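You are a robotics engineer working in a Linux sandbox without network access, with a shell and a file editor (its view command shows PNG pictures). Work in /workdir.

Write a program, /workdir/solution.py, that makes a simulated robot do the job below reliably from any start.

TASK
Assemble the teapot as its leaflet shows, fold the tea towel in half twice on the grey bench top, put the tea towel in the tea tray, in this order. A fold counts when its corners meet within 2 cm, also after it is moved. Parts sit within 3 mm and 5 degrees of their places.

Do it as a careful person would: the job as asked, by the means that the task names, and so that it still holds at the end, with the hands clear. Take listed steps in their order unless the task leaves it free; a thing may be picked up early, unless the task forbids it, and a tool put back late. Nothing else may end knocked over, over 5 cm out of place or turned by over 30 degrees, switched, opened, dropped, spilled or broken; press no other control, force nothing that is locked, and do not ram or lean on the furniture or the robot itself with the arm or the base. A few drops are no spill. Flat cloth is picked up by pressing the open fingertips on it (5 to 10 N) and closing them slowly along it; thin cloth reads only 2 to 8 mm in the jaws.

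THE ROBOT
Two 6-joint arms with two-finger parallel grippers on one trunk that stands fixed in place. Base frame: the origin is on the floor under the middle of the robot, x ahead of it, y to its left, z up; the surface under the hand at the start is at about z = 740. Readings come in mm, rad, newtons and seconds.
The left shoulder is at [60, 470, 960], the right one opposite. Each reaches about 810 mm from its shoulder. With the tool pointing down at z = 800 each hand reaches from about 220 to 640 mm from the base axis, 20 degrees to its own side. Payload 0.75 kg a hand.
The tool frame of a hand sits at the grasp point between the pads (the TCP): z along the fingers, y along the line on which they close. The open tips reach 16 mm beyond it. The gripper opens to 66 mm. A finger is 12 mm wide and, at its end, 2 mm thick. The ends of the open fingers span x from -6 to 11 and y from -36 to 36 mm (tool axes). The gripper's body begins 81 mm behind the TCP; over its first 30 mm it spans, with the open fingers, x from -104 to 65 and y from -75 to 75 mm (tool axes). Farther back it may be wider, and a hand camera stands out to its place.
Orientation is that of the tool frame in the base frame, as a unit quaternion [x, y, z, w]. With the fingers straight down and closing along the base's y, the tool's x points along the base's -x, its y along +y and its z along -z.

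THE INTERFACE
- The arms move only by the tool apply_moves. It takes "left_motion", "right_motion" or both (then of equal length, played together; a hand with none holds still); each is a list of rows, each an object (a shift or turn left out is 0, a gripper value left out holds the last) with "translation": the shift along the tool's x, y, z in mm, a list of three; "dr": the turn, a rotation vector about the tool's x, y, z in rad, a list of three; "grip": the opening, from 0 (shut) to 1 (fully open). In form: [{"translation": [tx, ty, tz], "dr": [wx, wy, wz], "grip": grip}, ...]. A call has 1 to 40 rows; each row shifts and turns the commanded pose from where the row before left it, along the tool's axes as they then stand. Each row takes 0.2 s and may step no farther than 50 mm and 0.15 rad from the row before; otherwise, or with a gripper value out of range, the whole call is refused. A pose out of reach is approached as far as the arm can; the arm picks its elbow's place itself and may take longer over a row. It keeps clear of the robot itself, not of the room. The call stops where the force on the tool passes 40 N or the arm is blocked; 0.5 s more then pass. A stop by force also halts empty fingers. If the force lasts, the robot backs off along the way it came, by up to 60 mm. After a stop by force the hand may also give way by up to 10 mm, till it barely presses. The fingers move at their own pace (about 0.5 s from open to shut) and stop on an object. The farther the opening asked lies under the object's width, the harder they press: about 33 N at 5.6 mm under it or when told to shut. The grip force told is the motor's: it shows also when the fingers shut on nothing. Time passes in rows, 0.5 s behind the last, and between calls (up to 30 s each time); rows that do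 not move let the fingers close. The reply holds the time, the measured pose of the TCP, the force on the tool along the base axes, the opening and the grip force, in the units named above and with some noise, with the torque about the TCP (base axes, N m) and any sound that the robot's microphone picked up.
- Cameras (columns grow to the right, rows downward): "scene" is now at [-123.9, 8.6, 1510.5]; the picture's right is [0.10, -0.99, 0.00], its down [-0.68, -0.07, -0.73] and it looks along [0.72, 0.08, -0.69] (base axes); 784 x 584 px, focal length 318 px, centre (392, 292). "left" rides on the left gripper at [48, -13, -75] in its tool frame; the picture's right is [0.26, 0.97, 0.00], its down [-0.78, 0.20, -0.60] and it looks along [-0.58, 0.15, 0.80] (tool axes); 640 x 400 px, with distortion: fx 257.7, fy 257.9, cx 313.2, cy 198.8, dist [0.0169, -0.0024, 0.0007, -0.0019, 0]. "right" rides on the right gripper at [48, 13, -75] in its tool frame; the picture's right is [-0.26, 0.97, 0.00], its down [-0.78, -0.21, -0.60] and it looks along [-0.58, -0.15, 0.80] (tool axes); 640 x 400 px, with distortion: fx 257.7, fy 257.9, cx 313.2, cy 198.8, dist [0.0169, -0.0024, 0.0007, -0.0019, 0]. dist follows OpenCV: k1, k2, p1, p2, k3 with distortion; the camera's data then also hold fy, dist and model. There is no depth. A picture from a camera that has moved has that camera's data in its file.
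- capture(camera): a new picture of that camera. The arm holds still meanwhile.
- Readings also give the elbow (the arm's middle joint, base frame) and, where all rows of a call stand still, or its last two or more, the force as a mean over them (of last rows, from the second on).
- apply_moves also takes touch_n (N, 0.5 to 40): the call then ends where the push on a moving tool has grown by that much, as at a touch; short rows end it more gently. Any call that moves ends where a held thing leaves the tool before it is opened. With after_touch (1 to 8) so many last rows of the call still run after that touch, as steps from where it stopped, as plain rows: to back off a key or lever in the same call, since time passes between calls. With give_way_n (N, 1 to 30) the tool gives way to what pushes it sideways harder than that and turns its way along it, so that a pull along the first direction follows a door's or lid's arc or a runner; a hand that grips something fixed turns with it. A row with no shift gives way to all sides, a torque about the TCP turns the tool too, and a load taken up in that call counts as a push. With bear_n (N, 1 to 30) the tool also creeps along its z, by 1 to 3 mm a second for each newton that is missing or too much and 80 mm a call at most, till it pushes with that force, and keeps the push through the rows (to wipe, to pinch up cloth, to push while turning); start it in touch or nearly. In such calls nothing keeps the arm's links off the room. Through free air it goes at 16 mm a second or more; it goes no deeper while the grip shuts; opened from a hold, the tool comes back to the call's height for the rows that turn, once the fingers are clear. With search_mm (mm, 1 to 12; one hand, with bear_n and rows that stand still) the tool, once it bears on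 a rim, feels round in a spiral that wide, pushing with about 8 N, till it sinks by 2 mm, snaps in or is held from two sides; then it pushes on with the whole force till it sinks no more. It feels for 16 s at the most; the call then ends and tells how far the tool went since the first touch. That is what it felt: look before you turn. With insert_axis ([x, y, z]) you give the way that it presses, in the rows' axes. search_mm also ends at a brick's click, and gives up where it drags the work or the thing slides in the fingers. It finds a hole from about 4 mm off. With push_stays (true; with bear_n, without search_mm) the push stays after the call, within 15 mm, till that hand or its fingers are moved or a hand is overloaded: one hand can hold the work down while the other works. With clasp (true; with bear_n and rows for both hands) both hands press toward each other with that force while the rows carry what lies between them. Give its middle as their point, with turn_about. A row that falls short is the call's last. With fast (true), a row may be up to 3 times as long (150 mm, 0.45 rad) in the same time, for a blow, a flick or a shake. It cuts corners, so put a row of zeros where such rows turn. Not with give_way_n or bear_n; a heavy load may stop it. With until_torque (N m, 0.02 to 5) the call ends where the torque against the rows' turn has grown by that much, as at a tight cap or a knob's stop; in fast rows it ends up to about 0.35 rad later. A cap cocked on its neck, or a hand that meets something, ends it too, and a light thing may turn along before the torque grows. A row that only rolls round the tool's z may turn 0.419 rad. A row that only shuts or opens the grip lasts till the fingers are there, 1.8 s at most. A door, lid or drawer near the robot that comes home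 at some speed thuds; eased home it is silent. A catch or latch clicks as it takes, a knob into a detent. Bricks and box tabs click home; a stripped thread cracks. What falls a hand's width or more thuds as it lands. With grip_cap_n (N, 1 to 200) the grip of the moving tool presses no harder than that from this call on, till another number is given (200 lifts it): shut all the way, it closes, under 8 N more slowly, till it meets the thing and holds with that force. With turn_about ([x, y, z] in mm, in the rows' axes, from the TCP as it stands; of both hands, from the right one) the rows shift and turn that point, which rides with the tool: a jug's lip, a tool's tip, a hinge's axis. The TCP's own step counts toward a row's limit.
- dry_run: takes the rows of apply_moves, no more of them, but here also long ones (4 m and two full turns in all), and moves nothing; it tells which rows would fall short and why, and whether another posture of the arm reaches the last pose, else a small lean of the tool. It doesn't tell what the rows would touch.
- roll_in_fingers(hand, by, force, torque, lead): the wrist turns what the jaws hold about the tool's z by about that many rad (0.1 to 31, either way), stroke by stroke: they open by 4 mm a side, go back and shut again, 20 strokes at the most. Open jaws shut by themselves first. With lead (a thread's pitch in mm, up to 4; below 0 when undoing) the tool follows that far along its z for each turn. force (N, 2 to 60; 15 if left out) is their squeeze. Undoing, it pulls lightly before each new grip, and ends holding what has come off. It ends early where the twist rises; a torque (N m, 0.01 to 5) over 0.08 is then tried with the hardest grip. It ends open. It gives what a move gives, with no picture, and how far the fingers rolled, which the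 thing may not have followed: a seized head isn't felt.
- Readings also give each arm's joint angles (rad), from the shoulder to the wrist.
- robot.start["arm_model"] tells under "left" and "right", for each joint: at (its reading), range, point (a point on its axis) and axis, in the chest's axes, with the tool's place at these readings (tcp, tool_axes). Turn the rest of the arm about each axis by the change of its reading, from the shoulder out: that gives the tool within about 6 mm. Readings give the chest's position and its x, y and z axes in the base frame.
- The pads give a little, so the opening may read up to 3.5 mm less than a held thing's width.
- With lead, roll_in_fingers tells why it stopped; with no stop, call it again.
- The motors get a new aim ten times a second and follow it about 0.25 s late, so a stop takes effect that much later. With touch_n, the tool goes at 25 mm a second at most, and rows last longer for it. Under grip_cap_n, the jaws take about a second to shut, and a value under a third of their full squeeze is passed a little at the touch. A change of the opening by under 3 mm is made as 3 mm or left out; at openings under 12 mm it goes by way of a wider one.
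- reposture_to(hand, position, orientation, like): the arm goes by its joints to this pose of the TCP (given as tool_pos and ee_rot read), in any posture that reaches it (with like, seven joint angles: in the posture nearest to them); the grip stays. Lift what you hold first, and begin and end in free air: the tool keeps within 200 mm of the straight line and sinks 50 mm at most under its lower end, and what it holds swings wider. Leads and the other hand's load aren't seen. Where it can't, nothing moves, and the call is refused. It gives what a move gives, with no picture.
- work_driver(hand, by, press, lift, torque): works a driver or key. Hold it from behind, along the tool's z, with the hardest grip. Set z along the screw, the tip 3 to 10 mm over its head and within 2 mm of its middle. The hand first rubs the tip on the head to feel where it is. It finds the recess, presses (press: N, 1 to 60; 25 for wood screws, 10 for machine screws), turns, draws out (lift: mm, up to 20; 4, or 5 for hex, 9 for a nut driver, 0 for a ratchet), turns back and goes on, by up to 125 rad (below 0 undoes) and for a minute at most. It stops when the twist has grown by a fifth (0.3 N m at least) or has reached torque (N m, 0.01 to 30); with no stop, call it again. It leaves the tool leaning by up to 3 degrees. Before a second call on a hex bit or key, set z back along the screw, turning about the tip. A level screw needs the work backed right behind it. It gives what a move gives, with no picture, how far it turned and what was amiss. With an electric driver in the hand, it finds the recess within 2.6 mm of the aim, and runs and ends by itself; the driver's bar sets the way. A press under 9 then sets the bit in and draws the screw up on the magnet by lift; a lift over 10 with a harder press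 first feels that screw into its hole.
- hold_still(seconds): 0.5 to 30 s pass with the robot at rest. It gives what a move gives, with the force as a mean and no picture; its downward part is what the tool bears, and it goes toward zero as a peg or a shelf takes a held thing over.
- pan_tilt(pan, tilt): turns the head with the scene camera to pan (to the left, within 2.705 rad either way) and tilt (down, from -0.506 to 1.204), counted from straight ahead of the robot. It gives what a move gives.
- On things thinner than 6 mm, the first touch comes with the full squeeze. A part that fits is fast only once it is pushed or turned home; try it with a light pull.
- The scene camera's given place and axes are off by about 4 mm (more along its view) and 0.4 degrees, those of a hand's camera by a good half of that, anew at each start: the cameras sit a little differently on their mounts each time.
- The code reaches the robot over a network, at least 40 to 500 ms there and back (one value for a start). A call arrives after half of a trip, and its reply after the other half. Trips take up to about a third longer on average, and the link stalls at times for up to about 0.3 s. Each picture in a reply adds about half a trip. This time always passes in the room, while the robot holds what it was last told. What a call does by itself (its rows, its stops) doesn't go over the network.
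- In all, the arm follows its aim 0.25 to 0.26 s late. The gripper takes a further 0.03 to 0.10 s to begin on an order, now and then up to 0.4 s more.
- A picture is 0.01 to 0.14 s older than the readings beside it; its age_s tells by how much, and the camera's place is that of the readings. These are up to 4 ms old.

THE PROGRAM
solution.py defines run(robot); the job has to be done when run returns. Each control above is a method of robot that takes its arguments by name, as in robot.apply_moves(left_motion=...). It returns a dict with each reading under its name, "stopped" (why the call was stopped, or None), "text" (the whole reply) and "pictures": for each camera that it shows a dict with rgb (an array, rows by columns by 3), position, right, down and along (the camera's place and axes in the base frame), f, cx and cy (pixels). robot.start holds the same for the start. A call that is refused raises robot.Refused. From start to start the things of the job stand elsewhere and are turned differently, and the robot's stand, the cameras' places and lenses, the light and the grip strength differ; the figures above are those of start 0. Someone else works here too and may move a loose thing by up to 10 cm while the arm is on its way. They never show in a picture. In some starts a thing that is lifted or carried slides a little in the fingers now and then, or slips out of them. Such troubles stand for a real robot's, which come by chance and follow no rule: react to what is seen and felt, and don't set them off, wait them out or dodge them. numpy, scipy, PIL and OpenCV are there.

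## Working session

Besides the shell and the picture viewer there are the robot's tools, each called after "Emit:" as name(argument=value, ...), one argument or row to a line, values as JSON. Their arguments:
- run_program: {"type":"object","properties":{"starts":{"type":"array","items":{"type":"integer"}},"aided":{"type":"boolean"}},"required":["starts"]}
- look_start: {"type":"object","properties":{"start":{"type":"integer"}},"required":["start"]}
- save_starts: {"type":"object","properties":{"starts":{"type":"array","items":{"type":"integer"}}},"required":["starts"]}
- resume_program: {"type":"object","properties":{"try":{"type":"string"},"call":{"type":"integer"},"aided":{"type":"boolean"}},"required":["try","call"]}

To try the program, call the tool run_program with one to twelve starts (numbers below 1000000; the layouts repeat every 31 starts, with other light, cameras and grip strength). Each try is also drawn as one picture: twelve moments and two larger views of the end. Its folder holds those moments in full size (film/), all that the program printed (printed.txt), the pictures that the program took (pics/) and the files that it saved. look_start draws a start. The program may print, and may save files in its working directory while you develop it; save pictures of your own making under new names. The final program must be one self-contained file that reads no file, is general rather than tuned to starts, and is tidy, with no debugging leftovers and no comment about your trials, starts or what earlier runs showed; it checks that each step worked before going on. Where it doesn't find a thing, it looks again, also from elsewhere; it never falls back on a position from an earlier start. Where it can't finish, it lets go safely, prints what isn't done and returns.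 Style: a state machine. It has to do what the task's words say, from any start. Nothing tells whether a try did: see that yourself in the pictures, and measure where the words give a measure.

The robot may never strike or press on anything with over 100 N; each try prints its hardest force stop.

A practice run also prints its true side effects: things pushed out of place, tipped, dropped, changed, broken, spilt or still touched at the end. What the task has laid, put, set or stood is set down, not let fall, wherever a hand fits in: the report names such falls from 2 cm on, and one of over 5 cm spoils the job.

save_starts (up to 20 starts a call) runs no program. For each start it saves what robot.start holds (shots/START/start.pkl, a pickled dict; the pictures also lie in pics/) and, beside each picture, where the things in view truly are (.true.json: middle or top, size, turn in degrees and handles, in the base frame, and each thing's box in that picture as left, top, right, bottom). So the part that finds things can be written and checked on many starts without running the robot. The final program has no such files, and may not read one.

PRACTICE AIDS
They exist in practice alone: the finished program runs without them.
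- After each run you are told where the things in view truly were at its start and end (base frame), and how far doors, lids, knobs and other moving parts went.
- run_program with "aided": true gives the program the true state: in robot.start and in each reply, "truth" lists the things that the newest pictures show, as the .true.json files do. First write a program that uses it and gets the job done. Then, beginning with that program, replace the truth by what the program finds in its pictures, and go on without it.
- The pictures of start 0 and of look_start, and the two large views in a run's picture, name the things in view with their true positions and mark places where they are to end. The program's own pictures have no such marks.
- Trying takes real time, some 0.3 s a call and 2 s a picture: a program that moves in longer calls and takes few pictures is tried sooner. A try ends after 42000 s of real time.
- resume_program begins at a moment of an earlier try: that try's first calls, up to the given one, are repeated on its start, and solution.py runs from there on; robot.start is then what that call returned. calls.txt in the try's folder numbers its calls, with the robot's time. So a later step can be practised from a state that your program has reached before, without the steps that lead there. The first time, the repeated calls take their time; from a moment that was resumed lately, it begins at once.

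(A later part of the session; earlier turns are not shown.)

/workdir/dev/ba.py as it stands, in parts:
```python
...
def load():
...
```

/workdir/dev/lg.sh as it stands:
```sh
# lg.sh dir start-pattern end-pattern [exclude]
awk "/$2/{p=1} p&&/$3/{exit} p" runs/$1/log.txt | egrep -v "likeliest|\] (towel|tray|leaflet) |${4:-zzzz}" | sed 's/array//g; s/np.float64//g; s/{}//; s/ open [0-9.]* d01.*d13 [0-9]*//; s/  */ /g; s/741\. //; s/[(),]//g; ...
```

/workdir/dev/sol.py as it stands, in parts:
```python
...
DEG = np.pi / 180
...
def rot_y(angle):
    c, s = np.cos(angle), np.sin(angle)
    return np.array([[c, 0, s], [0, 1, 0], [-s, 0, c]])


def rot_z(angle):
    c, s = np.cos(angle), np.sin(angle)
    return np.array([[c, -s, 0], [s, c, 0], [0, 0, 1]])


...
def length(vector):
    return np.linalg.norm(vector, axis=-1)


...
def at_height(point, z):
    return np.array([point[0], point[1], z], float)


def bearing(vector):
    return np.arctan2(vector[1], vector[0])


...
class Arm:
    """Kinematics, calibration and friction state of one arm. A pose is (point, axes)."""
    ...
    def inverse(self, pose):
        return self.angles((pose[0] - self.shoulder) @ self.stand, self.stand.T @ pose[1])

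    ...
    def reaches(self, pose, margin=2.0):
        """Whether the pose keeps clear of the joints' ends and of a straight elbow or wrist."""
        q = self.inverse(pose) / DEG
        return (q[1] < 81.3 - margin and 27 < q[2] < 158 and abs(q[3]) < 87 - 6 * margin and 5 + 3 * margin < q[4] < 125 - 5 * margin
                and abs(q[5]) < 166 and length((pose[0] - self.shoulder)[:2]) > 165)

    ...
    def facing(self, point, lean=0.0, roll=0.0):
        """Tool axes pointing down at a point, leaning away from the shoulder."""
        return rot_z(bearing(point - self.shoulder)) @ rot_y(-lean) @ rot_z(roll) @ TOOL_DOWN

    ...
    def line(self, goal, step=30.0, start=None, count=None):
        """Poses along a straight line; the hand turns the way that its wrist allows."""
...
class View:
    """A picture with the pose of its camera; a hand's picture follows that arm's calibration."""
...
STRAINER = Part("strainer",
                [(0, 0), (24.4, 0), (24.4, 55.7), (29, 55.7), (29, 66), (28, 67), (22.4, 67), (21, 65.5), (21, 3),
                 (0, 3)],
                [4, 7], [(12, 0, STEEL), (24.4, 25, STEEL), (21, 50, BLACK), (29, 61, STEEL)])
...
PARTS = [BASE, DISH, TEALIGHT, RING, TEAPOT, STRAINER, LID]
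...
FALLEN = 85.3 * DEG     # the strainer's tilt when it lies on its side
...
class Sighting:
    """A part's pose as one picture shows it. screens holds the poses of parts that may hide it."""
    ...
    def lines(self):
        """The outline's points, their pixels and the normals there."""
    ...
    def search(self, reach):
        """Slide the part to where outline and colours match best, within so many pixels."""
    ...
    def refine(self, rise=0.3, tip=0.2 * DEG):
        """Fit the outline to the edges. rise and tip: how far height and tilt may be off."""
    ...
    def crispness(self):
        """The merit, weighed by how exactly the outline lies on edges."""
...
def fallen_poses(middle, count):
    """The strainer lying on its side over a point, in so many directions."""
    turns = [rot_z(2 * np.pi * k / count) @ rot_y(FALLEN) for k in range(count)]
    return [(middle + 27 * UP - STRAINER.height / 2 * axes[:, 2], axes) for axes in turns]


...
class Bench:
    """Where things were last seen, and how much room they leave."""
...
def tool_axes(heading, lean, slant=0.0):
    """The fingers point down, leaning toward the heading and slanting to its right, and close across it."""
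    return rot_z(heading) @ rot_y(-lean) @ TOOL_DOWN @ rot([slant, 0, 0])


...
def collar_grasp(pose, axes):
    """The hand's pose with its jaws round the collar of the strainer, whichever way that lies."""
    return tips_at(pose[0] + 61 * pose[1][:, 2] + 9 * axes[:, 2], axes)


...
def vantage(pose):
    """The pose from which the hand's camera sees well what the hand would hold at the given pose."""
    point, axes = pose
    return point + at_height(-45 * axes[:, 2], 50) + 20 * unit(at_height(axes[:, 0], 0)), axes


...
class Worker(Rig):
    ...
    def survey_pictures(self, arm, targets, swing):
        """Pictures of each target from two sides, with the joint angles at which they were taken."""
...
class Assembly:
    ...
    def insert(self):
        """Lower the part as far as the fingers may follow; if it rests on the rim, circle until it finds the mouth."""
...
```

View /tmp/a.png

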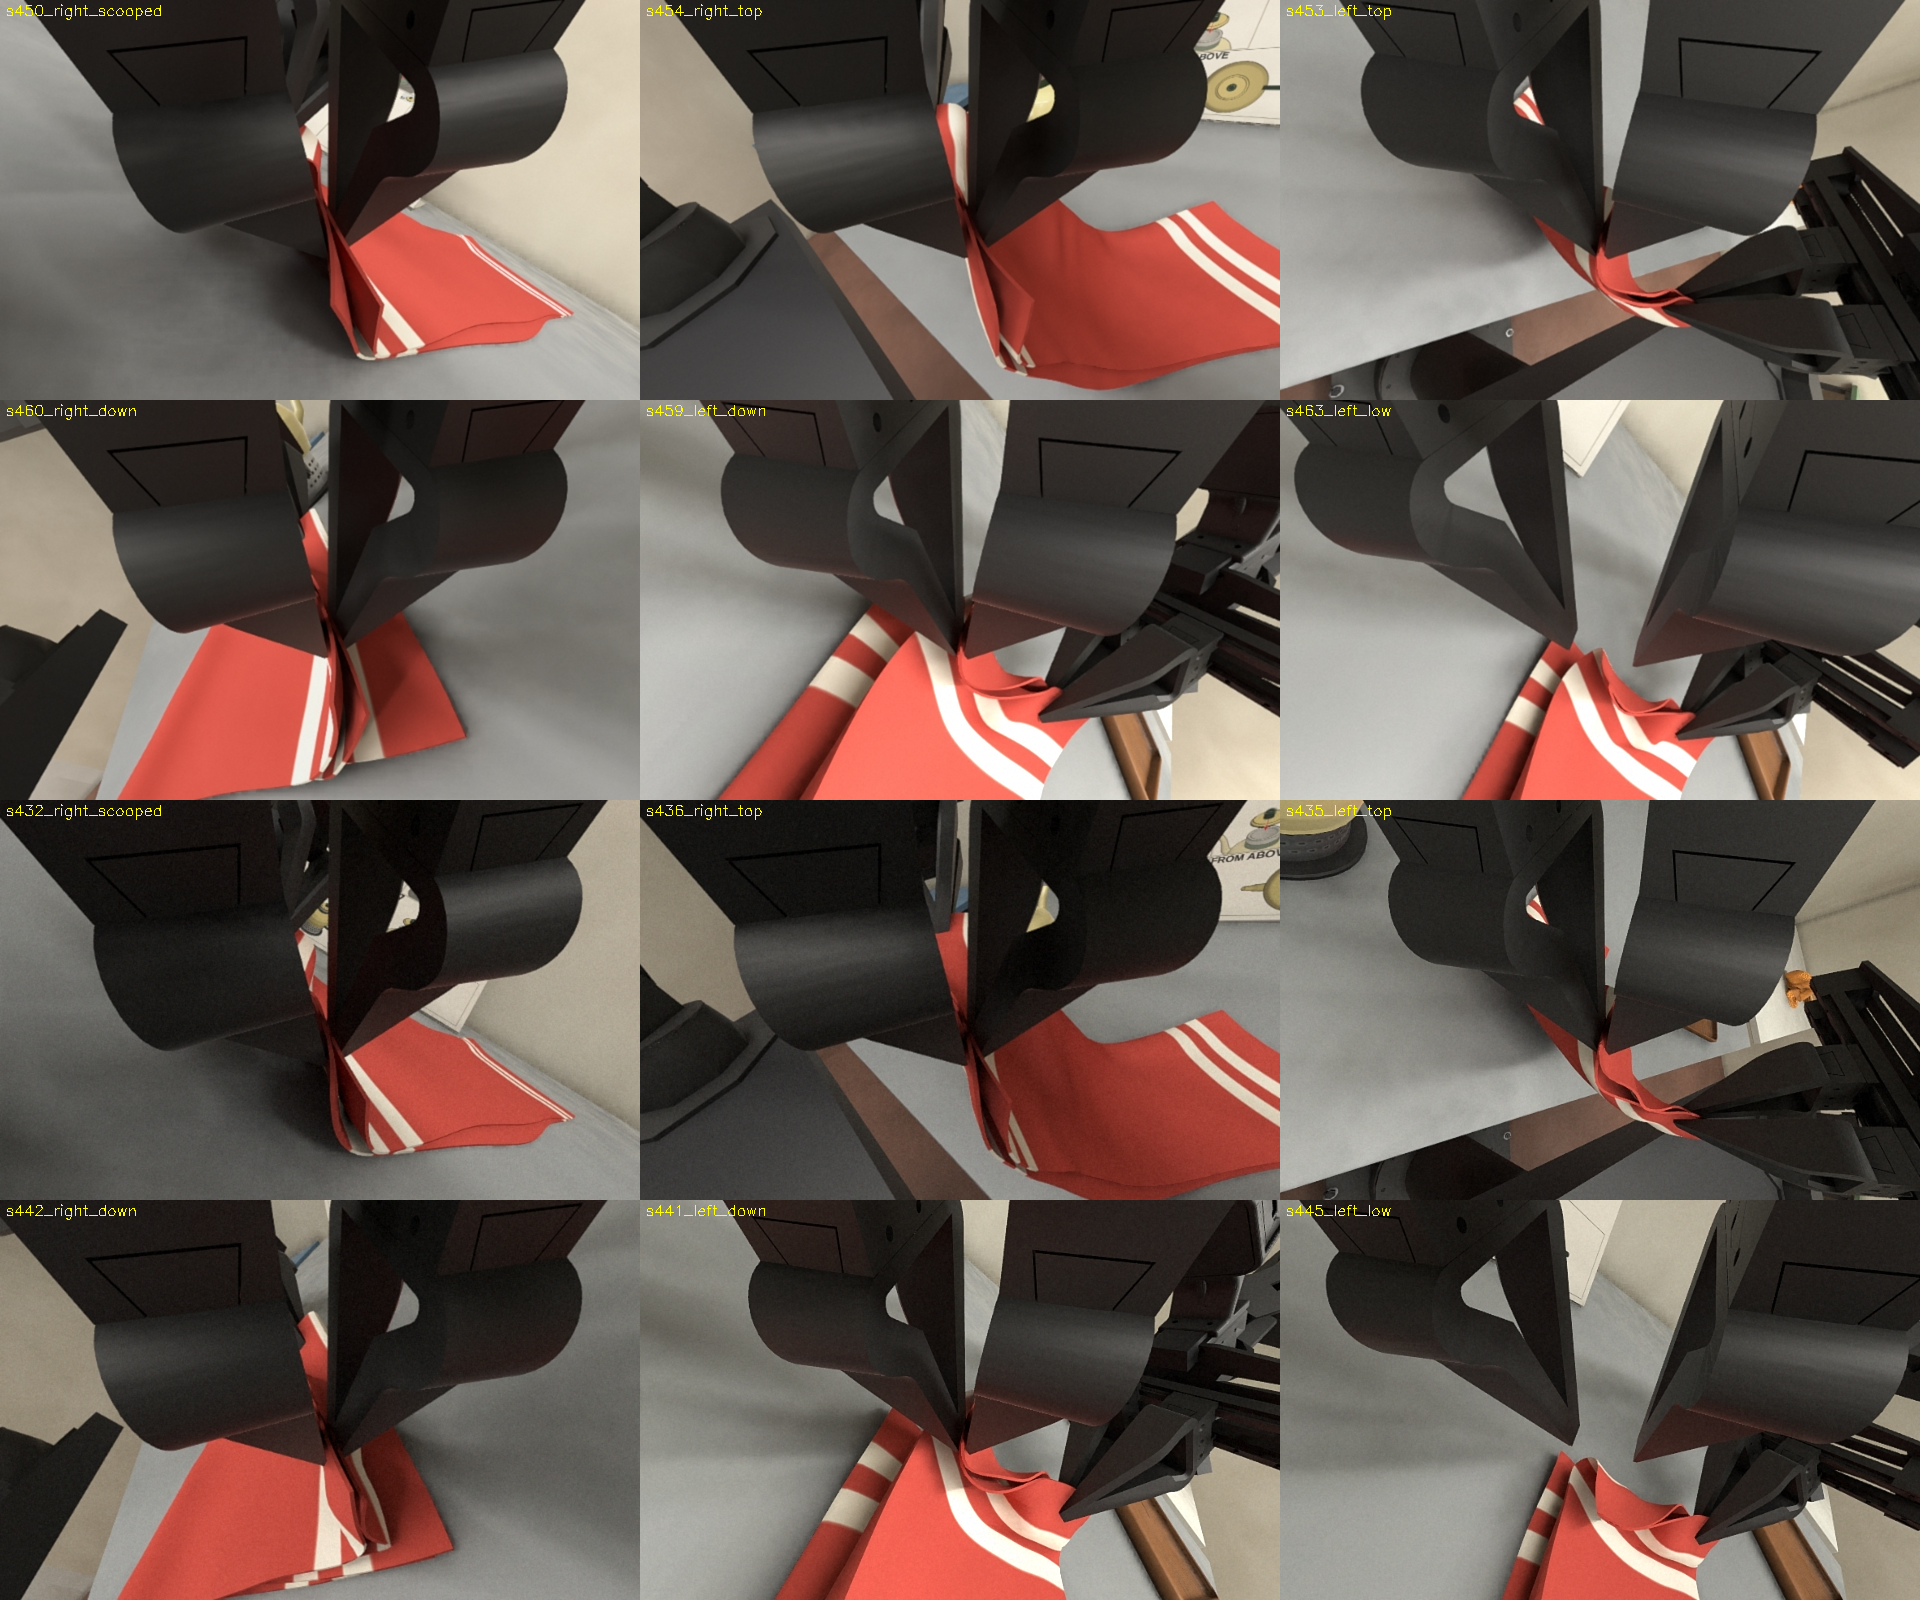

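```bash
cd /workdir && cat > dev/hv.py <<'E'
import sys;sys.path.insert(0,'/workdir/dev')
import sol,glob,json,re,pickle;from sol import *
from PIL import Image
sol.dbg=lambda *a:None
def views(d):
    f=open(d+'/views.pkl','rb')
    while True:
        try: v=pickle.load(f)
        except EOFError: return
        yield v
def mk(v):
    a=Arm(v['side']);a.joints=v['q'];a.opening=v['w']
    for k in('offset','shoulder','stand','mount'): setattr(a,k,v[k])
    return View(v['pic'],a)
def draw(s,im,col=(255,255,0)):
    for x,y in s.lines()[1]: cv2.circle(im,(int(round(x)),int(round(y))),0,col,1)
    return im
E
cat > /tmp/t.py <<'E'
import sys;sys.path.insert(0,'dev')
from hv import *
T=[]
for d in sorted(glob.glob('runs/061*')):
    for v in views(d):
        t=v['truth'].get('strainer')
        if v['tag']=='find_part' and t and (t.get('tilt') or 0)>60:
            V=mk(v);c=np.array(t['centre'])
            R=[]
            for p in fallen_poses(at_height(c,741),24):
                s=Sighting(V,STRAINER,p).search(30).refine(0.6,0.5*DEG);R.append(s)
            b=max(R,key=lambda s:s.crispness())
            print(d[-3:],v['n'],[round(100*s.merit) for s in R],round(bearing(b.axes[:,2])/DEG),(b.foot+33*b.axes[:,2]-c).round())
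            T.append(draw(b,V.rgb.copy()))
T+=[T[0]*0]*(-len(T)%3);Image.fromarray(np.vstack([np.hstack(T[i:i+3]) for i in range(0,len(T),3)])).save('/tmp/a.png')
E
python /tmp/t.py; for s in 106 107 112; do sh dev/lg.sh 061_start$s TIPPED "SEATED str" "around|STATE|stray"; done
```

```text
106 284 [25, 22, 15, 13, 21, 11, 8, 5, 13, 8, 7, 6, 12, 15, 37, 61, 48, 27, 23, 4, 9, 14, 6, 8] -135 [-0. -1. -0.]
107 268 [6, 4, 20, 18, 11, 11, 22, 18, 15, 6, 10, 12, 17, 20, 30, 29, 7, 4, 29, 28, 16, 9, 4, 6] -90 [-14.  15.  -0.]
107 271 [32, 18, 24, 15, 26, 23, 27, 10, 11, 6, 7, 14, 28, 34, 48, 38, 40, 26, 24, 6, 6, 12, 23, 33] -150 [ 2. -2. -0.]
112 260 [16, 20, 15, 16, 6, 9, 10, 12, 9, 22, 27, 41, 62, 43, 32, 25, 14, 5, 5, 15, 25, 31, 28, 14] -180 [-1. -2. -0.]
114 267 [-3, 5, 0, 12, 21, 19, 7, 4, 10, 6, 4, 4, 14, 13, 15, 12, 17, 22, 11, 10, 12, 13, -1, 2] -105 [5. 5. 1.]
114 274 [-2, 1, -1, 12, 24, 21, 7, 7, 12, 9, 4, 8, 12, 11, 15, 14, 15, 21, 11, 9, 4, 13, 9, 3] 60 [4. 1. 1.]
114 281 [2, 11, 10, 8, 22, 5, 9, 5, 9, 3, 1, 21, 15, 17, 12, 12, 25, 15, 9, 8, 15, 18, 7, 5] -120 [6. 4. 1.]
114 284 [3, 3, 1, 6, 11, 21, 8, 4, 1, 4, 4, 1, 5, 2, 4, 19, 11, 21, 5, 8, 8, 1, 10, 1] 75 [-0. -4.  1.]
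271 FAILED TIPPED for the test
273 hold strainer 65.90 -0.00 [440 578 749] 0.37 [0. 0.1 8. ] TRUE [389 143 768] z [725 810] tilt 85 yaw 142
281 fallen 0.43 [412 167 765] 85.29 -135 TRUE [389 143 768] z [725 810] tilt 85 yaw 142
281 plan strainer left [320 8.8 ] [45 45 29 -40]
284 seen strainer 0.60 [410 167 765] 85.28 -132 TRUE [389 143 768] z [725 810] tilt 85 yaw 142
293 hold strainer 56.30 0.47 [411 163 835] 84.76 [ 0.8 -0.4 -1. ] TRUE [389 141 838] z [795 881] tilt 85 yaw 141
295 hold strainer 56.30 0.42 [320 11.4 753] 0.54 [-2.6 -0. 4.2] TRUE [320 10.0 788] z [754 823] tilt 1 yaw 176
300 plan strainer left None [-61 0 -14 0]
303 seen strainer 0.48 [320 8.8 ] 0.02 84.19 TRUE [319 7.0 775] z [741 808] tilt 0 yaw 177
318 hold strainer 56.30 0.48 [318 9.5 753] 0.34 [-0.2 0.3 0. ] TRUE [318 8.0 787] z [753 820] tilt 0 yaw 177
320 hold strainer 56.30 0.58 [504 363 928] 0.24 [-0. 0.2 -0. ] TRUE [504 363 961] z [928 995] tilt 1 yaw -135
320 stack? 0.72 1.00 [ 1.2 1.8 -0. ]
322 hold strainer 56.30 0.53 [532 354 897] 0.41 [ 0.1 0.1 -0. ] TRUE [532 354 931] z [897 965] tilt 1 yaw -135
328 lowered [ 0.6 0.5 -0.1] 48 [-1.1 0.6 -0.1]
334 seen strainer 0.61 [534 355 822 ] 0.03 -153 TRUE [534 355 855] z [822 889] tilt 0 yaw -136
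255 FAILED TIPPED for the test
257 hold strainer 66.10 0.01 [410 508 760] 0.16 [ 1.5 -1.2 -0.1] TRUE [449 114 768] z [731 804] tilt 86 yaw -34.0
265 fallen 0.31 [422 89. 765] 85.30 45.01 TRUE [449 114 768] z [731 804] tilt 86 yaw -34.0
265 plan strainer left [350 31.4 ] [-135 20 33 -45]
268 seen strainer 0.47 [478 135 765] 85.37 -143 TRUE [449 114 768] z [731 804] tilt 86 yaw -34.0
268 plan strainer left [350 31.4 ] [36 45 33 -40]
271 seen strainer 0.65 [477 134 765] 85.37 -143 TRUE [449 114 768] z [731 804] tilt 86 yaw -34.0
281 hold strainer 56.30 0.66 [477 132 839] 91.48 [-3. -0.1 -5.1] TRUE [450 113 836] z [800 873] tilt 86 yaw -36.0
283 hold strainer 56.30 0.47 [352 32.3 764] 6.95 [-0.5 0.4 -0.1] TRUE [345 28.0 795] z [760 830] tilt 2 yaw 21.0
288 plan strainer left None [-57 5 -21 5]
292 seen strainer 0.58 [348 28.3 ] 0.09 -5.87 TRUE [347 26.0 775] z [741 809] tilt 1 yaw 22.0
300 hold strainer 56.30 0.58 [347 29.5 753] 0.46 [ 0.6 -0.3 -0. ] TRUE [345 28.0 787] z [753 822] tilt 1 yaw 22.0
302 hold strainer 56.30 0.67 [563 274 926] 0.42 [ 0.1 -0.1 0.1] TRUE [563 274 960] z [926 994] tilt 1 yaw 58.0
302 stack? 0.71 1.00 [ 1.7 1.3 -0. ]
304 hold strainer 56.30 0.62 [592 264 898] 0.27 [ 0.3 -0.1 -0.1] TRUE [592 263 931] z [897 965] tilt 1 yaw 58.0
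307 lowered [-0.1 0.5 2.1] 48 [ 2.5 -0.7 1.5]
308 circled [-0.2 0.9 -0.8] [ 6.1 -1.6 -0.4]
314 seen strainer 0.66 [591 263 822] 0.04 -168 TRUE [590 262 855] z [822 889] tilt 0 yaw 58.0
247 FAILED TIPPED for the test
249 hold strainer 66.00 0.01 [560 361 755 ] 0.67 [0.3 0.5 8. ] TRUE [547 61.0 768] z [732 804] tilt 86 yaw -104
257 fallen 0.42 [577 63.4 765] 85.31 180 TRUE [547 61.0 768] z [732 804] tilt 86 yaw -104
257 plan strainer left [350 33.2 ] [0 45 34 -40]
260 seen strainer 0.66 [578 65.7 765] 85.37 -174 TRUE [547 61.0 768] z [732 804] tilt 86 yaw -104
269 hold strainer 56.70 0.61 [580 57.3 834] 85.18 [-1.7 -0.1 1.5] TRUE [548 60.0 838] z [801 874] tilt 86 yaw -105
271 hold strainer 56.70 0.53 [349 36.2 756] 0.57 [-1.5 0.9 1.7] TRUE [349 37.0 791] z [753 828] tilt 6 yaw -136
276 plan strainer left None [-56 0 -28 0]
279 seen strainer 0.52 [351 34.2 ] 0.05 -25.87 TRUE [351 33.0 775] z [741 808] tilt 0 yaw -136
290 hold strainer 56.10 0.49 [351 35.4 751] 0.62 [-1.5 -0.3 -0.2] TRUE [351 35.0 786] z [752 820] tilt 1 yaw -135
292 hold strainer 56.10 0.59 [467 257 928] 0.26 [ 0.2 -0.2 -0.1] TRUE [468 257 962] z [928 996] tilt 1 yaw -106
292 stack? 0.76 0.98 [ 2.7 2. -0. ]
293 off {'left': [-1.4 -0.2 7. ]}
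294 hold strainer 56.10 0.51 [497 242 904] 0.56 [ 0.2 -0.1 -0.2] TRUE [497 243 938] z [903 972] tilt 1 yaw -107
299 lowered [ 0.2 -0.7 1.7] 48 [ 1.5 -1.3 1.4]
305 seen strainer 0.60 [499 243 822] 0.02 177 TRUE [499 242 855] z [822 889] tilt 0 yaw -106
```

View /tmp/a.png

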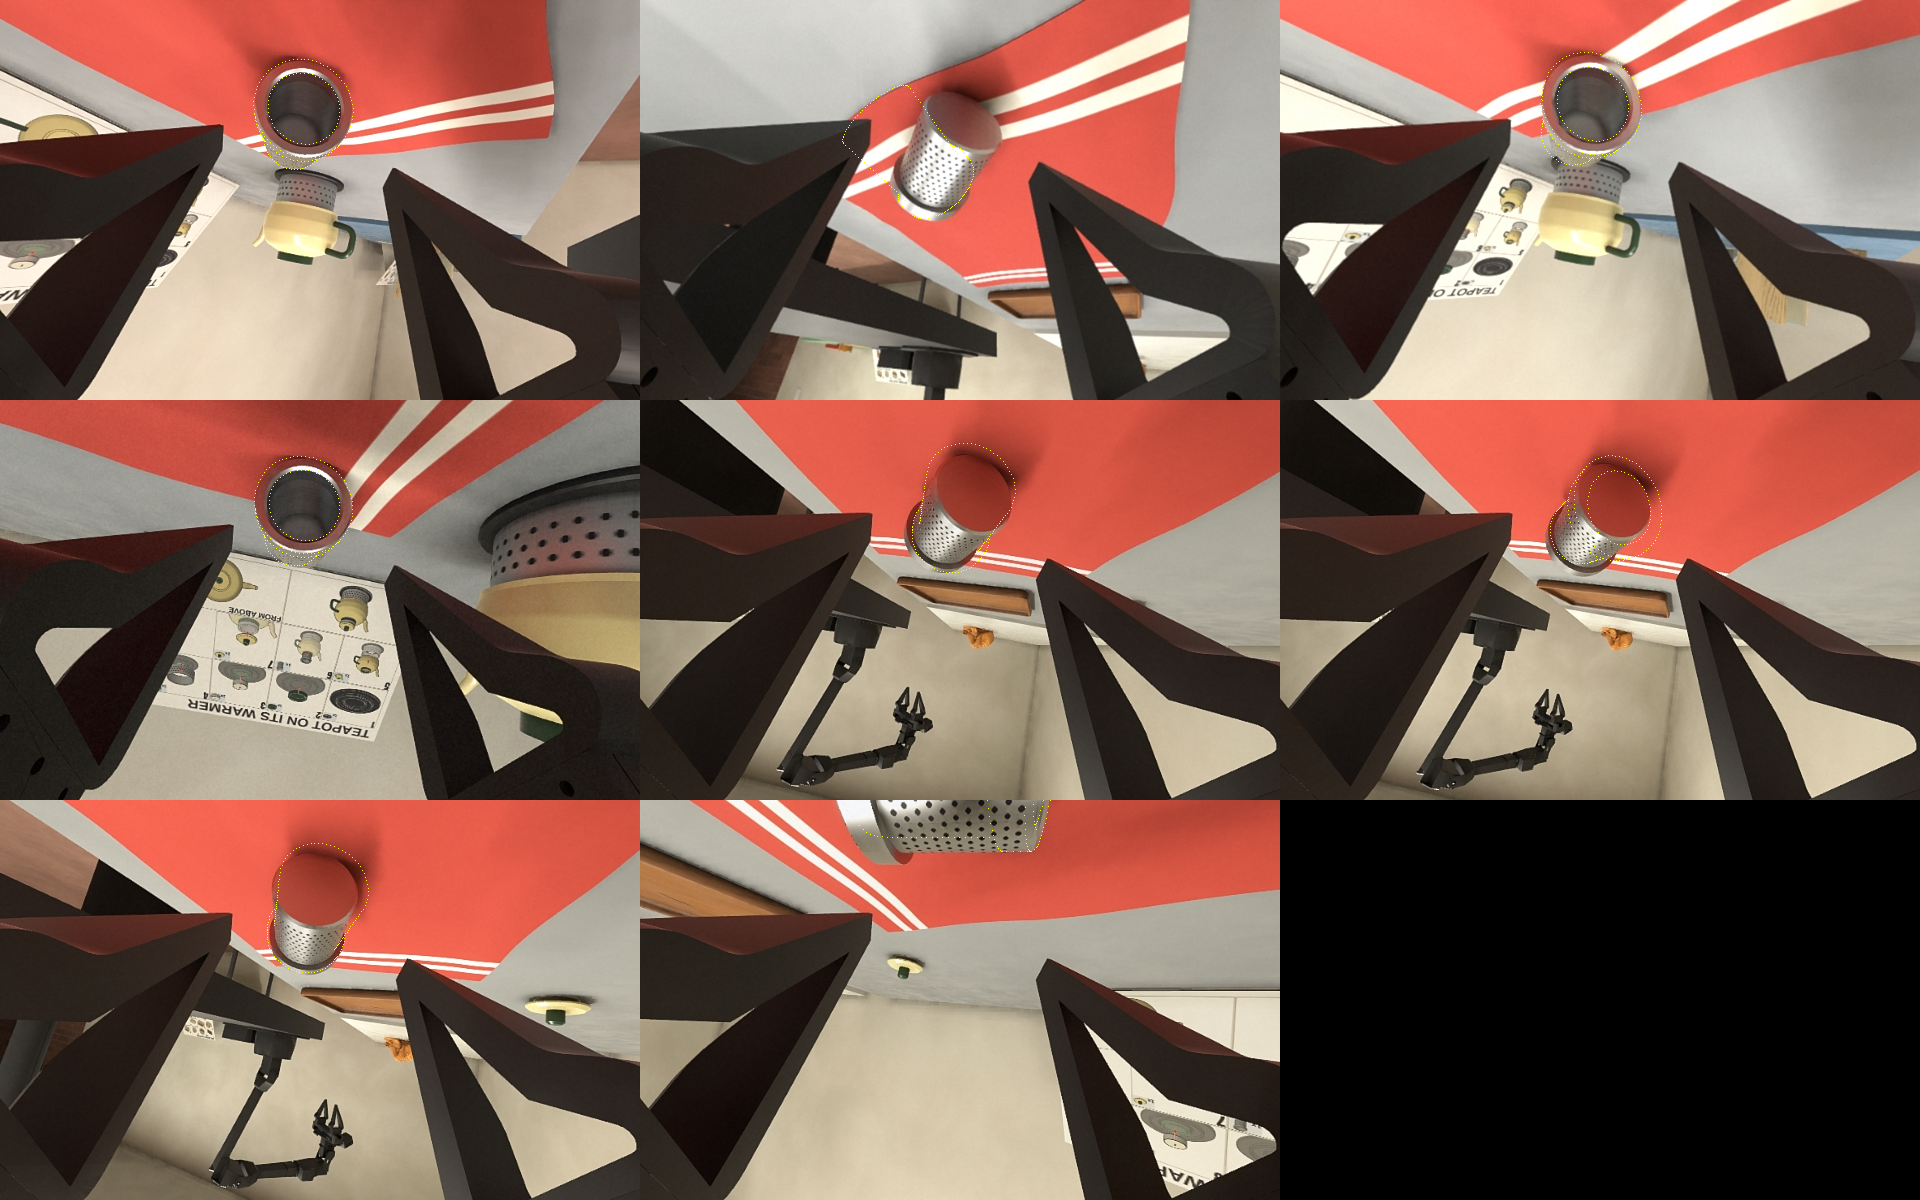

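```bash
cd /workdir && cat > /tmp/t.py <<'E'
import sys;sys.path.insert(0,'dev')
from hv import *
v=[v for v in views('runs/061_start114') if v['n']==281][0];V=mk(v);a=V.arm
pose=(np.array([404,183,765.]),rot_z(-114*DEG)@rot_y(FALLEN))
g=vantage(collar_grasp(pose,tool_axes(66*DEG,45*DEG)))
for p in ([a.pose]+a.line(g,35))[::2]+[g]: print((a.inverse(p)/DEG).round(),a.reaches(p))
E
python /tmp/t.py; grep -c "out of reach" runs/05[6-9]*/log.txt | grep -v ":0"
```

```text
[-15.  49.  82. -46.  71. 129.] True
[-16.  44.  91. -55.  60. 125.] True
[-18.  39. 100. -65.  49. 123.] True
[-22.  36. 107. -78.  38. 123.] False
[-28.  33. 113.  83. -27. -52.] False
[-35.  31. 116.  51. -17. -37.] False
[-43.  31. 117.  -8. -13.   6.] False
[-51.  32. 114. -63. -18.  44.] False
[ -57.   35.  109.   89.   29. -123.] False
[ -62.   39.  101.   72.   40. -119.] True
[ -65.   43.   92.   60.   52. -120.] True
[ -66.   49.   81.   51.   64. -121.] True
[ -67.   55.   68.   44.   77. -124.] True
[ -66.   62.   54.   38.   90. -128.] True
[ -65.   71.   38.   33.  103. -133.] True
[ -65.   71.   38.   33.  103. -133.] True
runs/057_start46/log.txt:3
runs/057_start59/log.txt:2
runs/057_start60/log.txt:1
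runs/058_start62/log.txt:1
runs/058_start68/log.txt:4
runs/058_start69/log.txt:2
runs/058_start73/log.txt:9
runs/058_start77/log.txt:3
runs/058_start90/log.txt:3
runs/059_start100/log.txt:1
runs/059_start103/log.txt:2
runs/059_start104/log.txt:7
runs/059_start94/log.txt:2
runs/059_start99/log.txt:2
```

```bash
cd /workdir && for d in runs/05[89]* runs/061_start1[01][267]; do awk -v d=${d:5} '/STATE/{s=$4} /out of reach/{match($0,/(left|right) hand/);h=substr($0,RSTART,5);match($0,/row [0-9]+: .*/);print d,$1,s,h,substr($0,RSTART,110)}' $d/log.txt; done | sed 's/(1 is at the shoulder)//' | cut -c1-150
```

```text
058_start62 [433 fold_again right row 6: joint 2 at its end ; short by 6.0 mm and 0.0 rad)']
058_start68 [5 survey left  row 8: the arm can't take that pose from this posture; short by 19.0 mm and 0.035 rad)"]
058_start68 [7 survey left  row 2: the arm can't take that pose from this posture; short by 12.0 mm and 0.087 rad)"]
058_start68 [65 survey left  row 5: the arm would meet the robot's body; short by 12.0 mm and 0.017 rad)", 'stops so far: 1, the hardest at
058_start68 [67 survey left  row 2: the arm would meet the robot's body; short by 34.0 mm and 0.017 rad)", 'stops so far: 1, the hardest at
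058_start69 [5 survey left  row 8: the arm would meet the robot's body; short by 6.0 mm and 0.0 rad)"]
058_start69 [7 survey left  row 3: the arm can't take that pose from this posture; short by 5.0 mm and 0.035 rad)"]
058_start73 [7 survey left  row 5: the arm would meet the robot's body; short by 13.0 mm and 0.052 rad)"]
058_start73 [8 survey left  row 1: the arm would meet the robot's body; short by 1.0 mm and 0.122 rad)"]
058_start73 [9 survey left  row 5: joint 6 at its end ; short by 1.0 mm and 0.122 rad)']
058_start73 [11 survey left  row 2: the arm would meet the robot's body; short by 26.0 mm and 0.087 rad)"]
058_start73 [13 survey left  row 2: the arm would meet the robot's body; short by 34.0 mm and 0.035 rad)"]
058_start73 [15 survey left  row 2: the arm would meet the robot's body; short by 34.0 mm and 0.035 rad)"]
058_start73 [17 survey left  row 2: the arm would meet the robot's body; short by 30.0 mm and 0.122 rad)"]
058_start73 [427 fold_again right row 6: joint 2 at its end ; short by 5.0 mm and 0.0 rad)']
058_start73 [429 fold_again right row 4: joint 2 at its end ; short by 8.0 mm and 0.0 rad)']
058_start77 [5 survey left  row 14: the arm would meet the robot's body; short by 0.0 mm and 0.07 rad)"]
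058_start77 [6 survey left  row 19: joint 6 at its end ; short by 2.0 mm and 0.105 rad)']
058_start77 [7 survey left  row 16: the arm would meet the robot's body; short by 1.0 mm and 0.087 rad)"]
058_start90 [5 survey left  row 8: the arm would meet the robot's body; short by 13.0 mm and 0.017 rad)"]
058_start90 [7 survey left  row 1: the arm would meet the robot's body; short by 3.0 mm and 0.0 rad)"]
058_start90 [9 survey left  row 1: the arm would meet the robot's body; short by 3.0 mm and 0.0 rad)"]
059_start100 [5 survey left  row 8: the arm would meet the robot's body; short by 15.0 mm and 0.017 rad)"]
059_start103 [5 survey left  row 8: the arm would meet the robot's body; short by 11.0 mm and 0.017 rad)"]
059_start103 [7 survey left  row 3: the arm can't take that pose from this posture; short by 13.0 mm and 0.087 rad)"]
059_start104 [7 survey left  row 5: the arm would meet the robot's body; short by 28.0 mm and 0.105 rad)"]
059_start104 [8 survey left  row 1: the arm would meet the robot's body; short by 1.0 mm and 0.105 rad)"]
059_start104 [9 survey left  row 6: joint 6 at its end ; short by 1.0 mm and 0.105 rad)']
059_start104 [11 survey left  row 2: the arm would meet the robot's body; short by 19.0 mm and 0.07 rad)"]
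059_start104 [13 survey left  row 1: the arm would meet the robot's body; short by 4.0 mm and 0.0 rad)"]
059_start104 [15 survey left  row 2: the arm would meet the robot's body; short by 33.0 mm and 0.052 rad)"]
059_start104 [17 survey left  row 2: the arm would meet the robot's body; short by 26.0 mm and 0.105 rad)"]
059_start94 [5 survey left  row 8: the arm would meet the robot's body; short by 14.0 mm and 0.017 rad)"]
059_start94 [7 survey left  row 2: the arm would meet the robot's body; short by 19.0 mm and 0.105 rad)"]
059_start99 [5 survey left  row 8: the arm can't take that pose from this posture; short by 20.0 mm and 0.035 rad)"]
059_start99 [7 survey left  row 2: the arm can't take that pose from this posture; short by 11.0 mm and 0.087 rad)"]
```

```bash
cd /workdir && cat > dev/sv.py <<'E'
import sys;sys.path.insert(0,'/workdir/dev')
from hv import *
def first_state(d):
    st=sorted(glob.glob(d+'/state*.pkl'),key=lambda f:int(re.findall(r'\d+',f)[-1]));return pickle.load(open(st[0],'rb'))
class W(Worker):
    def __init__(self,s):
        self.left,self.right=self.arms=Arm('left'),Arm('right');self.bench=b=Bench();vars(b).update(s['rest']);b.feet={p:s['feet'][p.name] for p in PARTS};self.paths=[]
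        for a in self.arms:
            p=np.array([230,660*a.sign,1060.]);a.joints=a.inverse((p,a.facing(p)))
    def follow(self,paths,opening=None):
        for a,p in paths.items(): self.paths.append((a,p));a.joints=a.inverse(p[-1])
    def picture(self,c): return None
    def press(self,*a): pass
def survey(d,attempt=0):
    w=W(first_state(d))
    for arm in w.arms:
        t=sorted(w.bench.feet.values(), key=lambda foot: length(foot - arm.shoulder))[:3+attempt]
        w.survey_pictures(arm,t,(35-20*attempt)*DEG)
    return w
if __name__=='__main__':
  for d in sys.argv[1:]:
    w=survey(d);print(d)
    for a,p in w.paths[:2]:
        for i,x in enumerate(p):
            if i%2==0 or i==len(p)-1: print(' ',i,(a.inverse(x)/DEG).round().astype(int),round(length((x[0]-a.shoulder)[:2])),round(x[0][2]),a.reaches(x))
E
python dev/sv.py runs/059_start104 runs/059_start100; grep "out of reach" runs/059_start104/log.txt | head -2 | cut -c1-400; head -c 600 runs/059_start104/calls.txt; python - <<'E'
import pickle,glob
s=pickle.load(open(glob.glob('/workdir/shots/*/start.pkl')[0],'rb'))
print([j['range'] for j in s['arm_model']['left']['joints']] if 'joints' in s['arm_model']['left'] else s['arm_model']['left'])
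E
```

```text
runs/059_start104
  0 [ 46 -16 106   0  88  -3] 225 1052 True
  2 [ 38 -30 118   1  87 -11] 166 1037 True
  4 [ 16 -45 127   5  90 -33] 112 1022 False
  6 [-46 -50 132  14 100 -94] 73 1007 False
  8 [ -86  -38  132   12   99 -136] 79 991 False
  10 [ -99  -21  127   10   92 -151] 123 976 False
  12 [-104   -4  118   10   89 -158] 178 961 True
  13 [-104   -4  118   10   89 -158] 178 961 True
  0 [-111  -10  124   10   90 -158] 148 961 False
  2 [-129  -22  132    8   94 -163] 91 961 False
  4 [-159  -29  136    0   98 -179] 55 961 False
  6 [-168  -29  136    3   98 -174] 55 961 False
  8 [-176  -30  136    5   99 -169] 55 961 False
  10 [ 175  -31  137    7   99 -165] 55 961 False
  12 [ 166  -33  137    8   99 -160] 55 961 False
  14 [ 157  -34  138   10   99 -156] 55 961 False
  16 [ 147  -37  139   12  100 -151] 55 961 False
  18 [ 138  -39  140   13  101 -147] 55 961 False
  20 [ 127  -42  141   15  102 -144] 55 961 False
  22 [ 117  -46  142   16  103 -140] 55 961 False
  24 [ 104  -49  143   16  105 -138] 55 961 False
  26 [  91  -53  143   17  108 -137] 55 961 False
  28 [  73  -56  144   16  112 -140] 55 961 False
  30 [  50  -59  144   12  117 -150] 55 961 False
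  32 [  18  -61  145    4  121 -170] 55 961 False
  34 [-18 -61 145  -7 121 163] 55 961 False
  36 [-48 -59 144 -14 116 145] 56 961 False
  38 [-70 -55 144 -17 111 138] 56 961 False
  40 [-86 -52 143 -17 107 136] 56 961 False
  42 [-99 -48 142 -17 104 137] 57 961 False
  44 [-111  -44  141  -16  102  140] 57 961 False
  46 [-122  -41  140  -15  101  143] 57 961 False
  48 [-131  -38  139  -13  100  147] 58 961 False
  50 [-141  -35  138  -12   99  152] 58 961 False
  52 [-150  -33  137  -10   99  156] 58 961 False
  54 [-159  -31  137   -8   98  161] 59 961 False
  56 [-167  -30  136   -6   98  166] 59 961 False
  58 [-176  -28  135   -4   98  171] 60 961 False
  60 [-168  -30  136   -7   98  165] 60 961 False
  62 [-161  -31  137   -9   98  159] 61 961 False
  64 [-153  -34  138  -11   98  153] 61 961 False
  66 [-145  -36  139  -14   99  147] 62 961 False
  68 [-137  -40  140  -16   99  141] 63 961 False
  70 [-129  -44  141  -17  101  136] 63 961 False
  72 [-119  -48  142  -19  103  131] 64 961 False
  74 [-107  -53  143  -20  106  127] 64 961 False
  76 [-92 -59 144 -19 111 128] 65 961 False
  78 [-63 -63 145 -15 119 143] 66 961 False
  80 [  -4  -65  145    7  124 -165] 66 961 False
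  82 [  42  -61  145   19  114 -129] 67 961 False
  84 [  64  -56  144   21  107 -123] 68 961 False
  86 [  77  -51  143   20  103 -125] 69 961 False
  88 [  88  -46  142   19  100 -129] 69 961 False
  90 [  97  -41  140   18   98 -135] 70 961 False
  92 [ 105  -37  139   16   97 -141] 71 961 False
  94 [ 113  -33  137   14   97 -147] 72 961 False
  96 [ 120  -30  136   12   96 -153] 73 961 False
  98 [ 127  -28  135    9   96 -159] 73 961 False
  100 [ 134  -26  134    6   96 -165] 74 961 False
  102 [ 141  -24  133    4   96 -172] 75 961 False
  104 [ 148  -24  133    1   96 -178] 76 961 False
  106 [155 -24 133  -2  96 175] 77 961 False
  108 [162 -24 133  -5  96 169] 78 961 False
  110 [168 -25 134  -8  95 162] 79 961 False
  112 [146 -14 127 -12  90 154] 133 961 False
  114 [133  -2 116 -12  88 154] 194 961 True
  115 [133  -2 116 -12  88 154] 194 961 True
runs/059_start100
  0 [ 47 -16 106   0  88   1] 224 1052 True
  2 [ 43 -31 118   0  87   1] 161 1037 False
  4 [ 31 -48 128   1  91  -6] 101 1022 False
  6 [-64 -59 133  14 107 -93] 50 1007 False
  8 [-114  -44  134   11  104 -142] 54 991 False
  10 [-122  -25  130   12   94 -147] 107 976 False
  12 [-125   -8  122   14   87 -148] 168 961 True
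  13 [-125   -8  122   14   87 -148] 168 961 True
  0 [-130  -16  128   14   89 -147] 136 961 False
  2 [-148  -32  137   13   97 -150] 71 961 False
  4 [-159  -38  139    8  102 -161] 38 961 False
  6 [-149  -37  139    7  102 -165] 37 961 False
  8 [-140  -36  138    5  102 -169] 35 961 False
  10 [-130  -35  138    3  102 -173] 34 961 False
  12 [-121  -35  138    1  102 -177] 33 961 False
  14 [-111  -35  138    0  102  179] 32 961 False
  16 [-101  -36  138   -2  102  176] 30 961 False
  18 [-91 -37 139  -3 103 172] 29 961 False
  20 [-80 -38 139  -5 103 169] 28 961 False
  22 [-69 -39 140  -6 104 167] 27 961 False
  24 [-57 -41 140  -6 105 165] 26 961 False
  26 [-44 -43 141  -7 106 164] 24 961 False
  28 [-31 -44 141  -7 107 164] 23 961 False
  30 [-16 -46 142  -7 108 164] 22 961 False
  32 [ -1 -47 142  -6 110 166] 21 961 False
  34 [ 16 -48 142  -4 111 170] 19 961 False
  36 [ 33 -49 143  -3 111 173] 18 961 False
  38 [ 50 -49 143  -1 112 177] 17 961 False
  40 [  67  -49  143    0  111 -179] 16 961 False
  42 [  84  -48  142    2  111 -176] 14 961 False
  44 [  99  -47  142    3  110 -174] 13 961 False
  46 [ 114  -46  142    3  109 -173] 12 961 False
  48 [ 128  -45  142    3  109 -173] 11 961 False
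  50 [ 141  -45  141    3  108 -173] 10 961 False
  52 [ 154  -44  141    2  107 -174] 8 961 False
  54 [ 166  -43  141    2  107 -175] 7 961 False
  56 [ 165  -43  141    2  107 -176] 6 961 False
  58 [ 151  -44  141    1  107 -177] 5 961 False
  60 [ 137  -44  141    1  108 -177] 4 961 False
  62 [ 123  -44  141    1  108 -178] 4 961 False
  64 [ 109  -44  141    1  108 -178] 3 961 False
  66 [  96  -44  141    1  108 -178] 3 961 False
  68 [  82  -44  141    1  107 -178] 4 961 False
  70 [  69  -43  141    1  107 -178] 4 961 False
  72 [  56  -43  141    1  107 -177] 5 961 False
  74 [  43  -43  141    2  107 -176] 6 961 False
  76 [  30  -43  141    2  107 -175] 7 961 False
  78 [  18  -44  141    2  107 -174] 8 961 False
  80 [   5  -44  141    3  108 -173] 9 961 False
  82 [  -8  -45  142    3  108 -173] 11 961 False
  84 [ -21  -46  142    3  109 -172] 12 961 False
  86 [ -34  -46  142    3  109 -172] 13 961 False
  88 [ -49  -47  142    3  110 -173] 14 961 False
  90 [ -64  -48  142    2  111 -174] 15 961 False
  92 [ -79  -49  143    1  111 -176] 16 961 False
  94 [ -96  -50  143    0  112 -180] 18 961 False
  96 [-113  -50  143   -2  112  176] 19 961 False
  98 [-131  -50  143   -3  112  172] 20 961 False
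  100 [-148  -49  143   -5  111  168] 21 961 False
  102 [-164  -48  142   -6  110  165] 22 961 False
  104 [-180  -46  142   -7  108  163] 24 961 False
  106 [165 -45 141  -7 107 162] 25 961 False
  108 [152 -43 141  -7 106 162] 26 961 False
  110 [124 -37 139 -13  99 149] 59 961 False
  112 [101 -21 131 -16  89 141] 123 961 False
  114 [ 91  -5 119 -16  86 144] 188 961 True
  115 [ 91  -5 119 -16  86 144] 188 961 True
[7 21] TEXT ["left hand out of reach, approached as far as the arm can: row 5 (row 5: the arm would meet the robot's body; short by 28.0 mm and 0.105 rad)"]
[8 22] TEXT ["left hand out of reach, approached as far as the arm can: row 1 (row 1: the arm would meet the robot's body; short by 1.0 mm and 0.105 rad)"]
1 1.2 s apply_moves
2 5.7 s apply_moves
3 7.2 s pan_tilt
4 7.5 s capture
5 18.9 s apply_moves
6 19.2 s capture
7 21.3 s apply_moves
8 22.3 s apply_moves
9 24.3 s apply_moves
10 24.6 s capture
11 26.0 s apply_moves
12 26.3 s capture
13 27.5 s apply_moves
14 27.8 s capture
15 29.4 s apply_moves
16 29.7 s capture
17 31.2 s apply_moves
18 31.5 s capture
19 40.6 s apply_moves
20 44.2 s apply_moves
21 49.0 s apply_moves
22 49.3 s capture
23 53.9 s apply_moves
24 54.2 s capture
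25 57.1 s apply_moves
26 57.5 s capture
27 64.5 s apply_moves
28 64.9 s capture
29 67.5 s apply_moves
30 67.8 s capture
31 7{'at': [0.95784, 0.54681, 0.0, 0.85294, 0.00262, 1.76121, 0.95225], 'range': [[-3.05433, 3.05433], [-1.81514, 1.22173], [0.0, 0.0], [0.03491, 3.10669], [-3.05433, 3.05433], [-1.8326, 2.19911], [-3.05433, 3.05433]], 'point': [[60.0, 470.0, -48.0], [60.0, 470.0, 0.0], [60.0, 470.0, 0.0], [179.0, 300.8, 225.3], [292.4, 139.6, 259.3], [349.1, 59.0, 276.3], [347.7, 60.5, 171.6]], 'axis': [[0.0, 0.0, -1.0], [0.818, 0.5753, 0.0], [0.0, 0.0, 0.0], [0.818, 0.5753, 0.0], [-0.5669, 0.806, -0.1702], [0.8182, 0.5749, -0.0026], [0.0132, -0.0144, 0.9998]], 'slides': [False, False, False, False, False, False, False], 'tcp': [346.5, 61.8, 76.6], 'tool_axes': [[-0.9999, 0.0052, 0.0125], [0.0054, 0.9999, 0.0143], [-0.0124, 0.0144, -0.9998]]}
```

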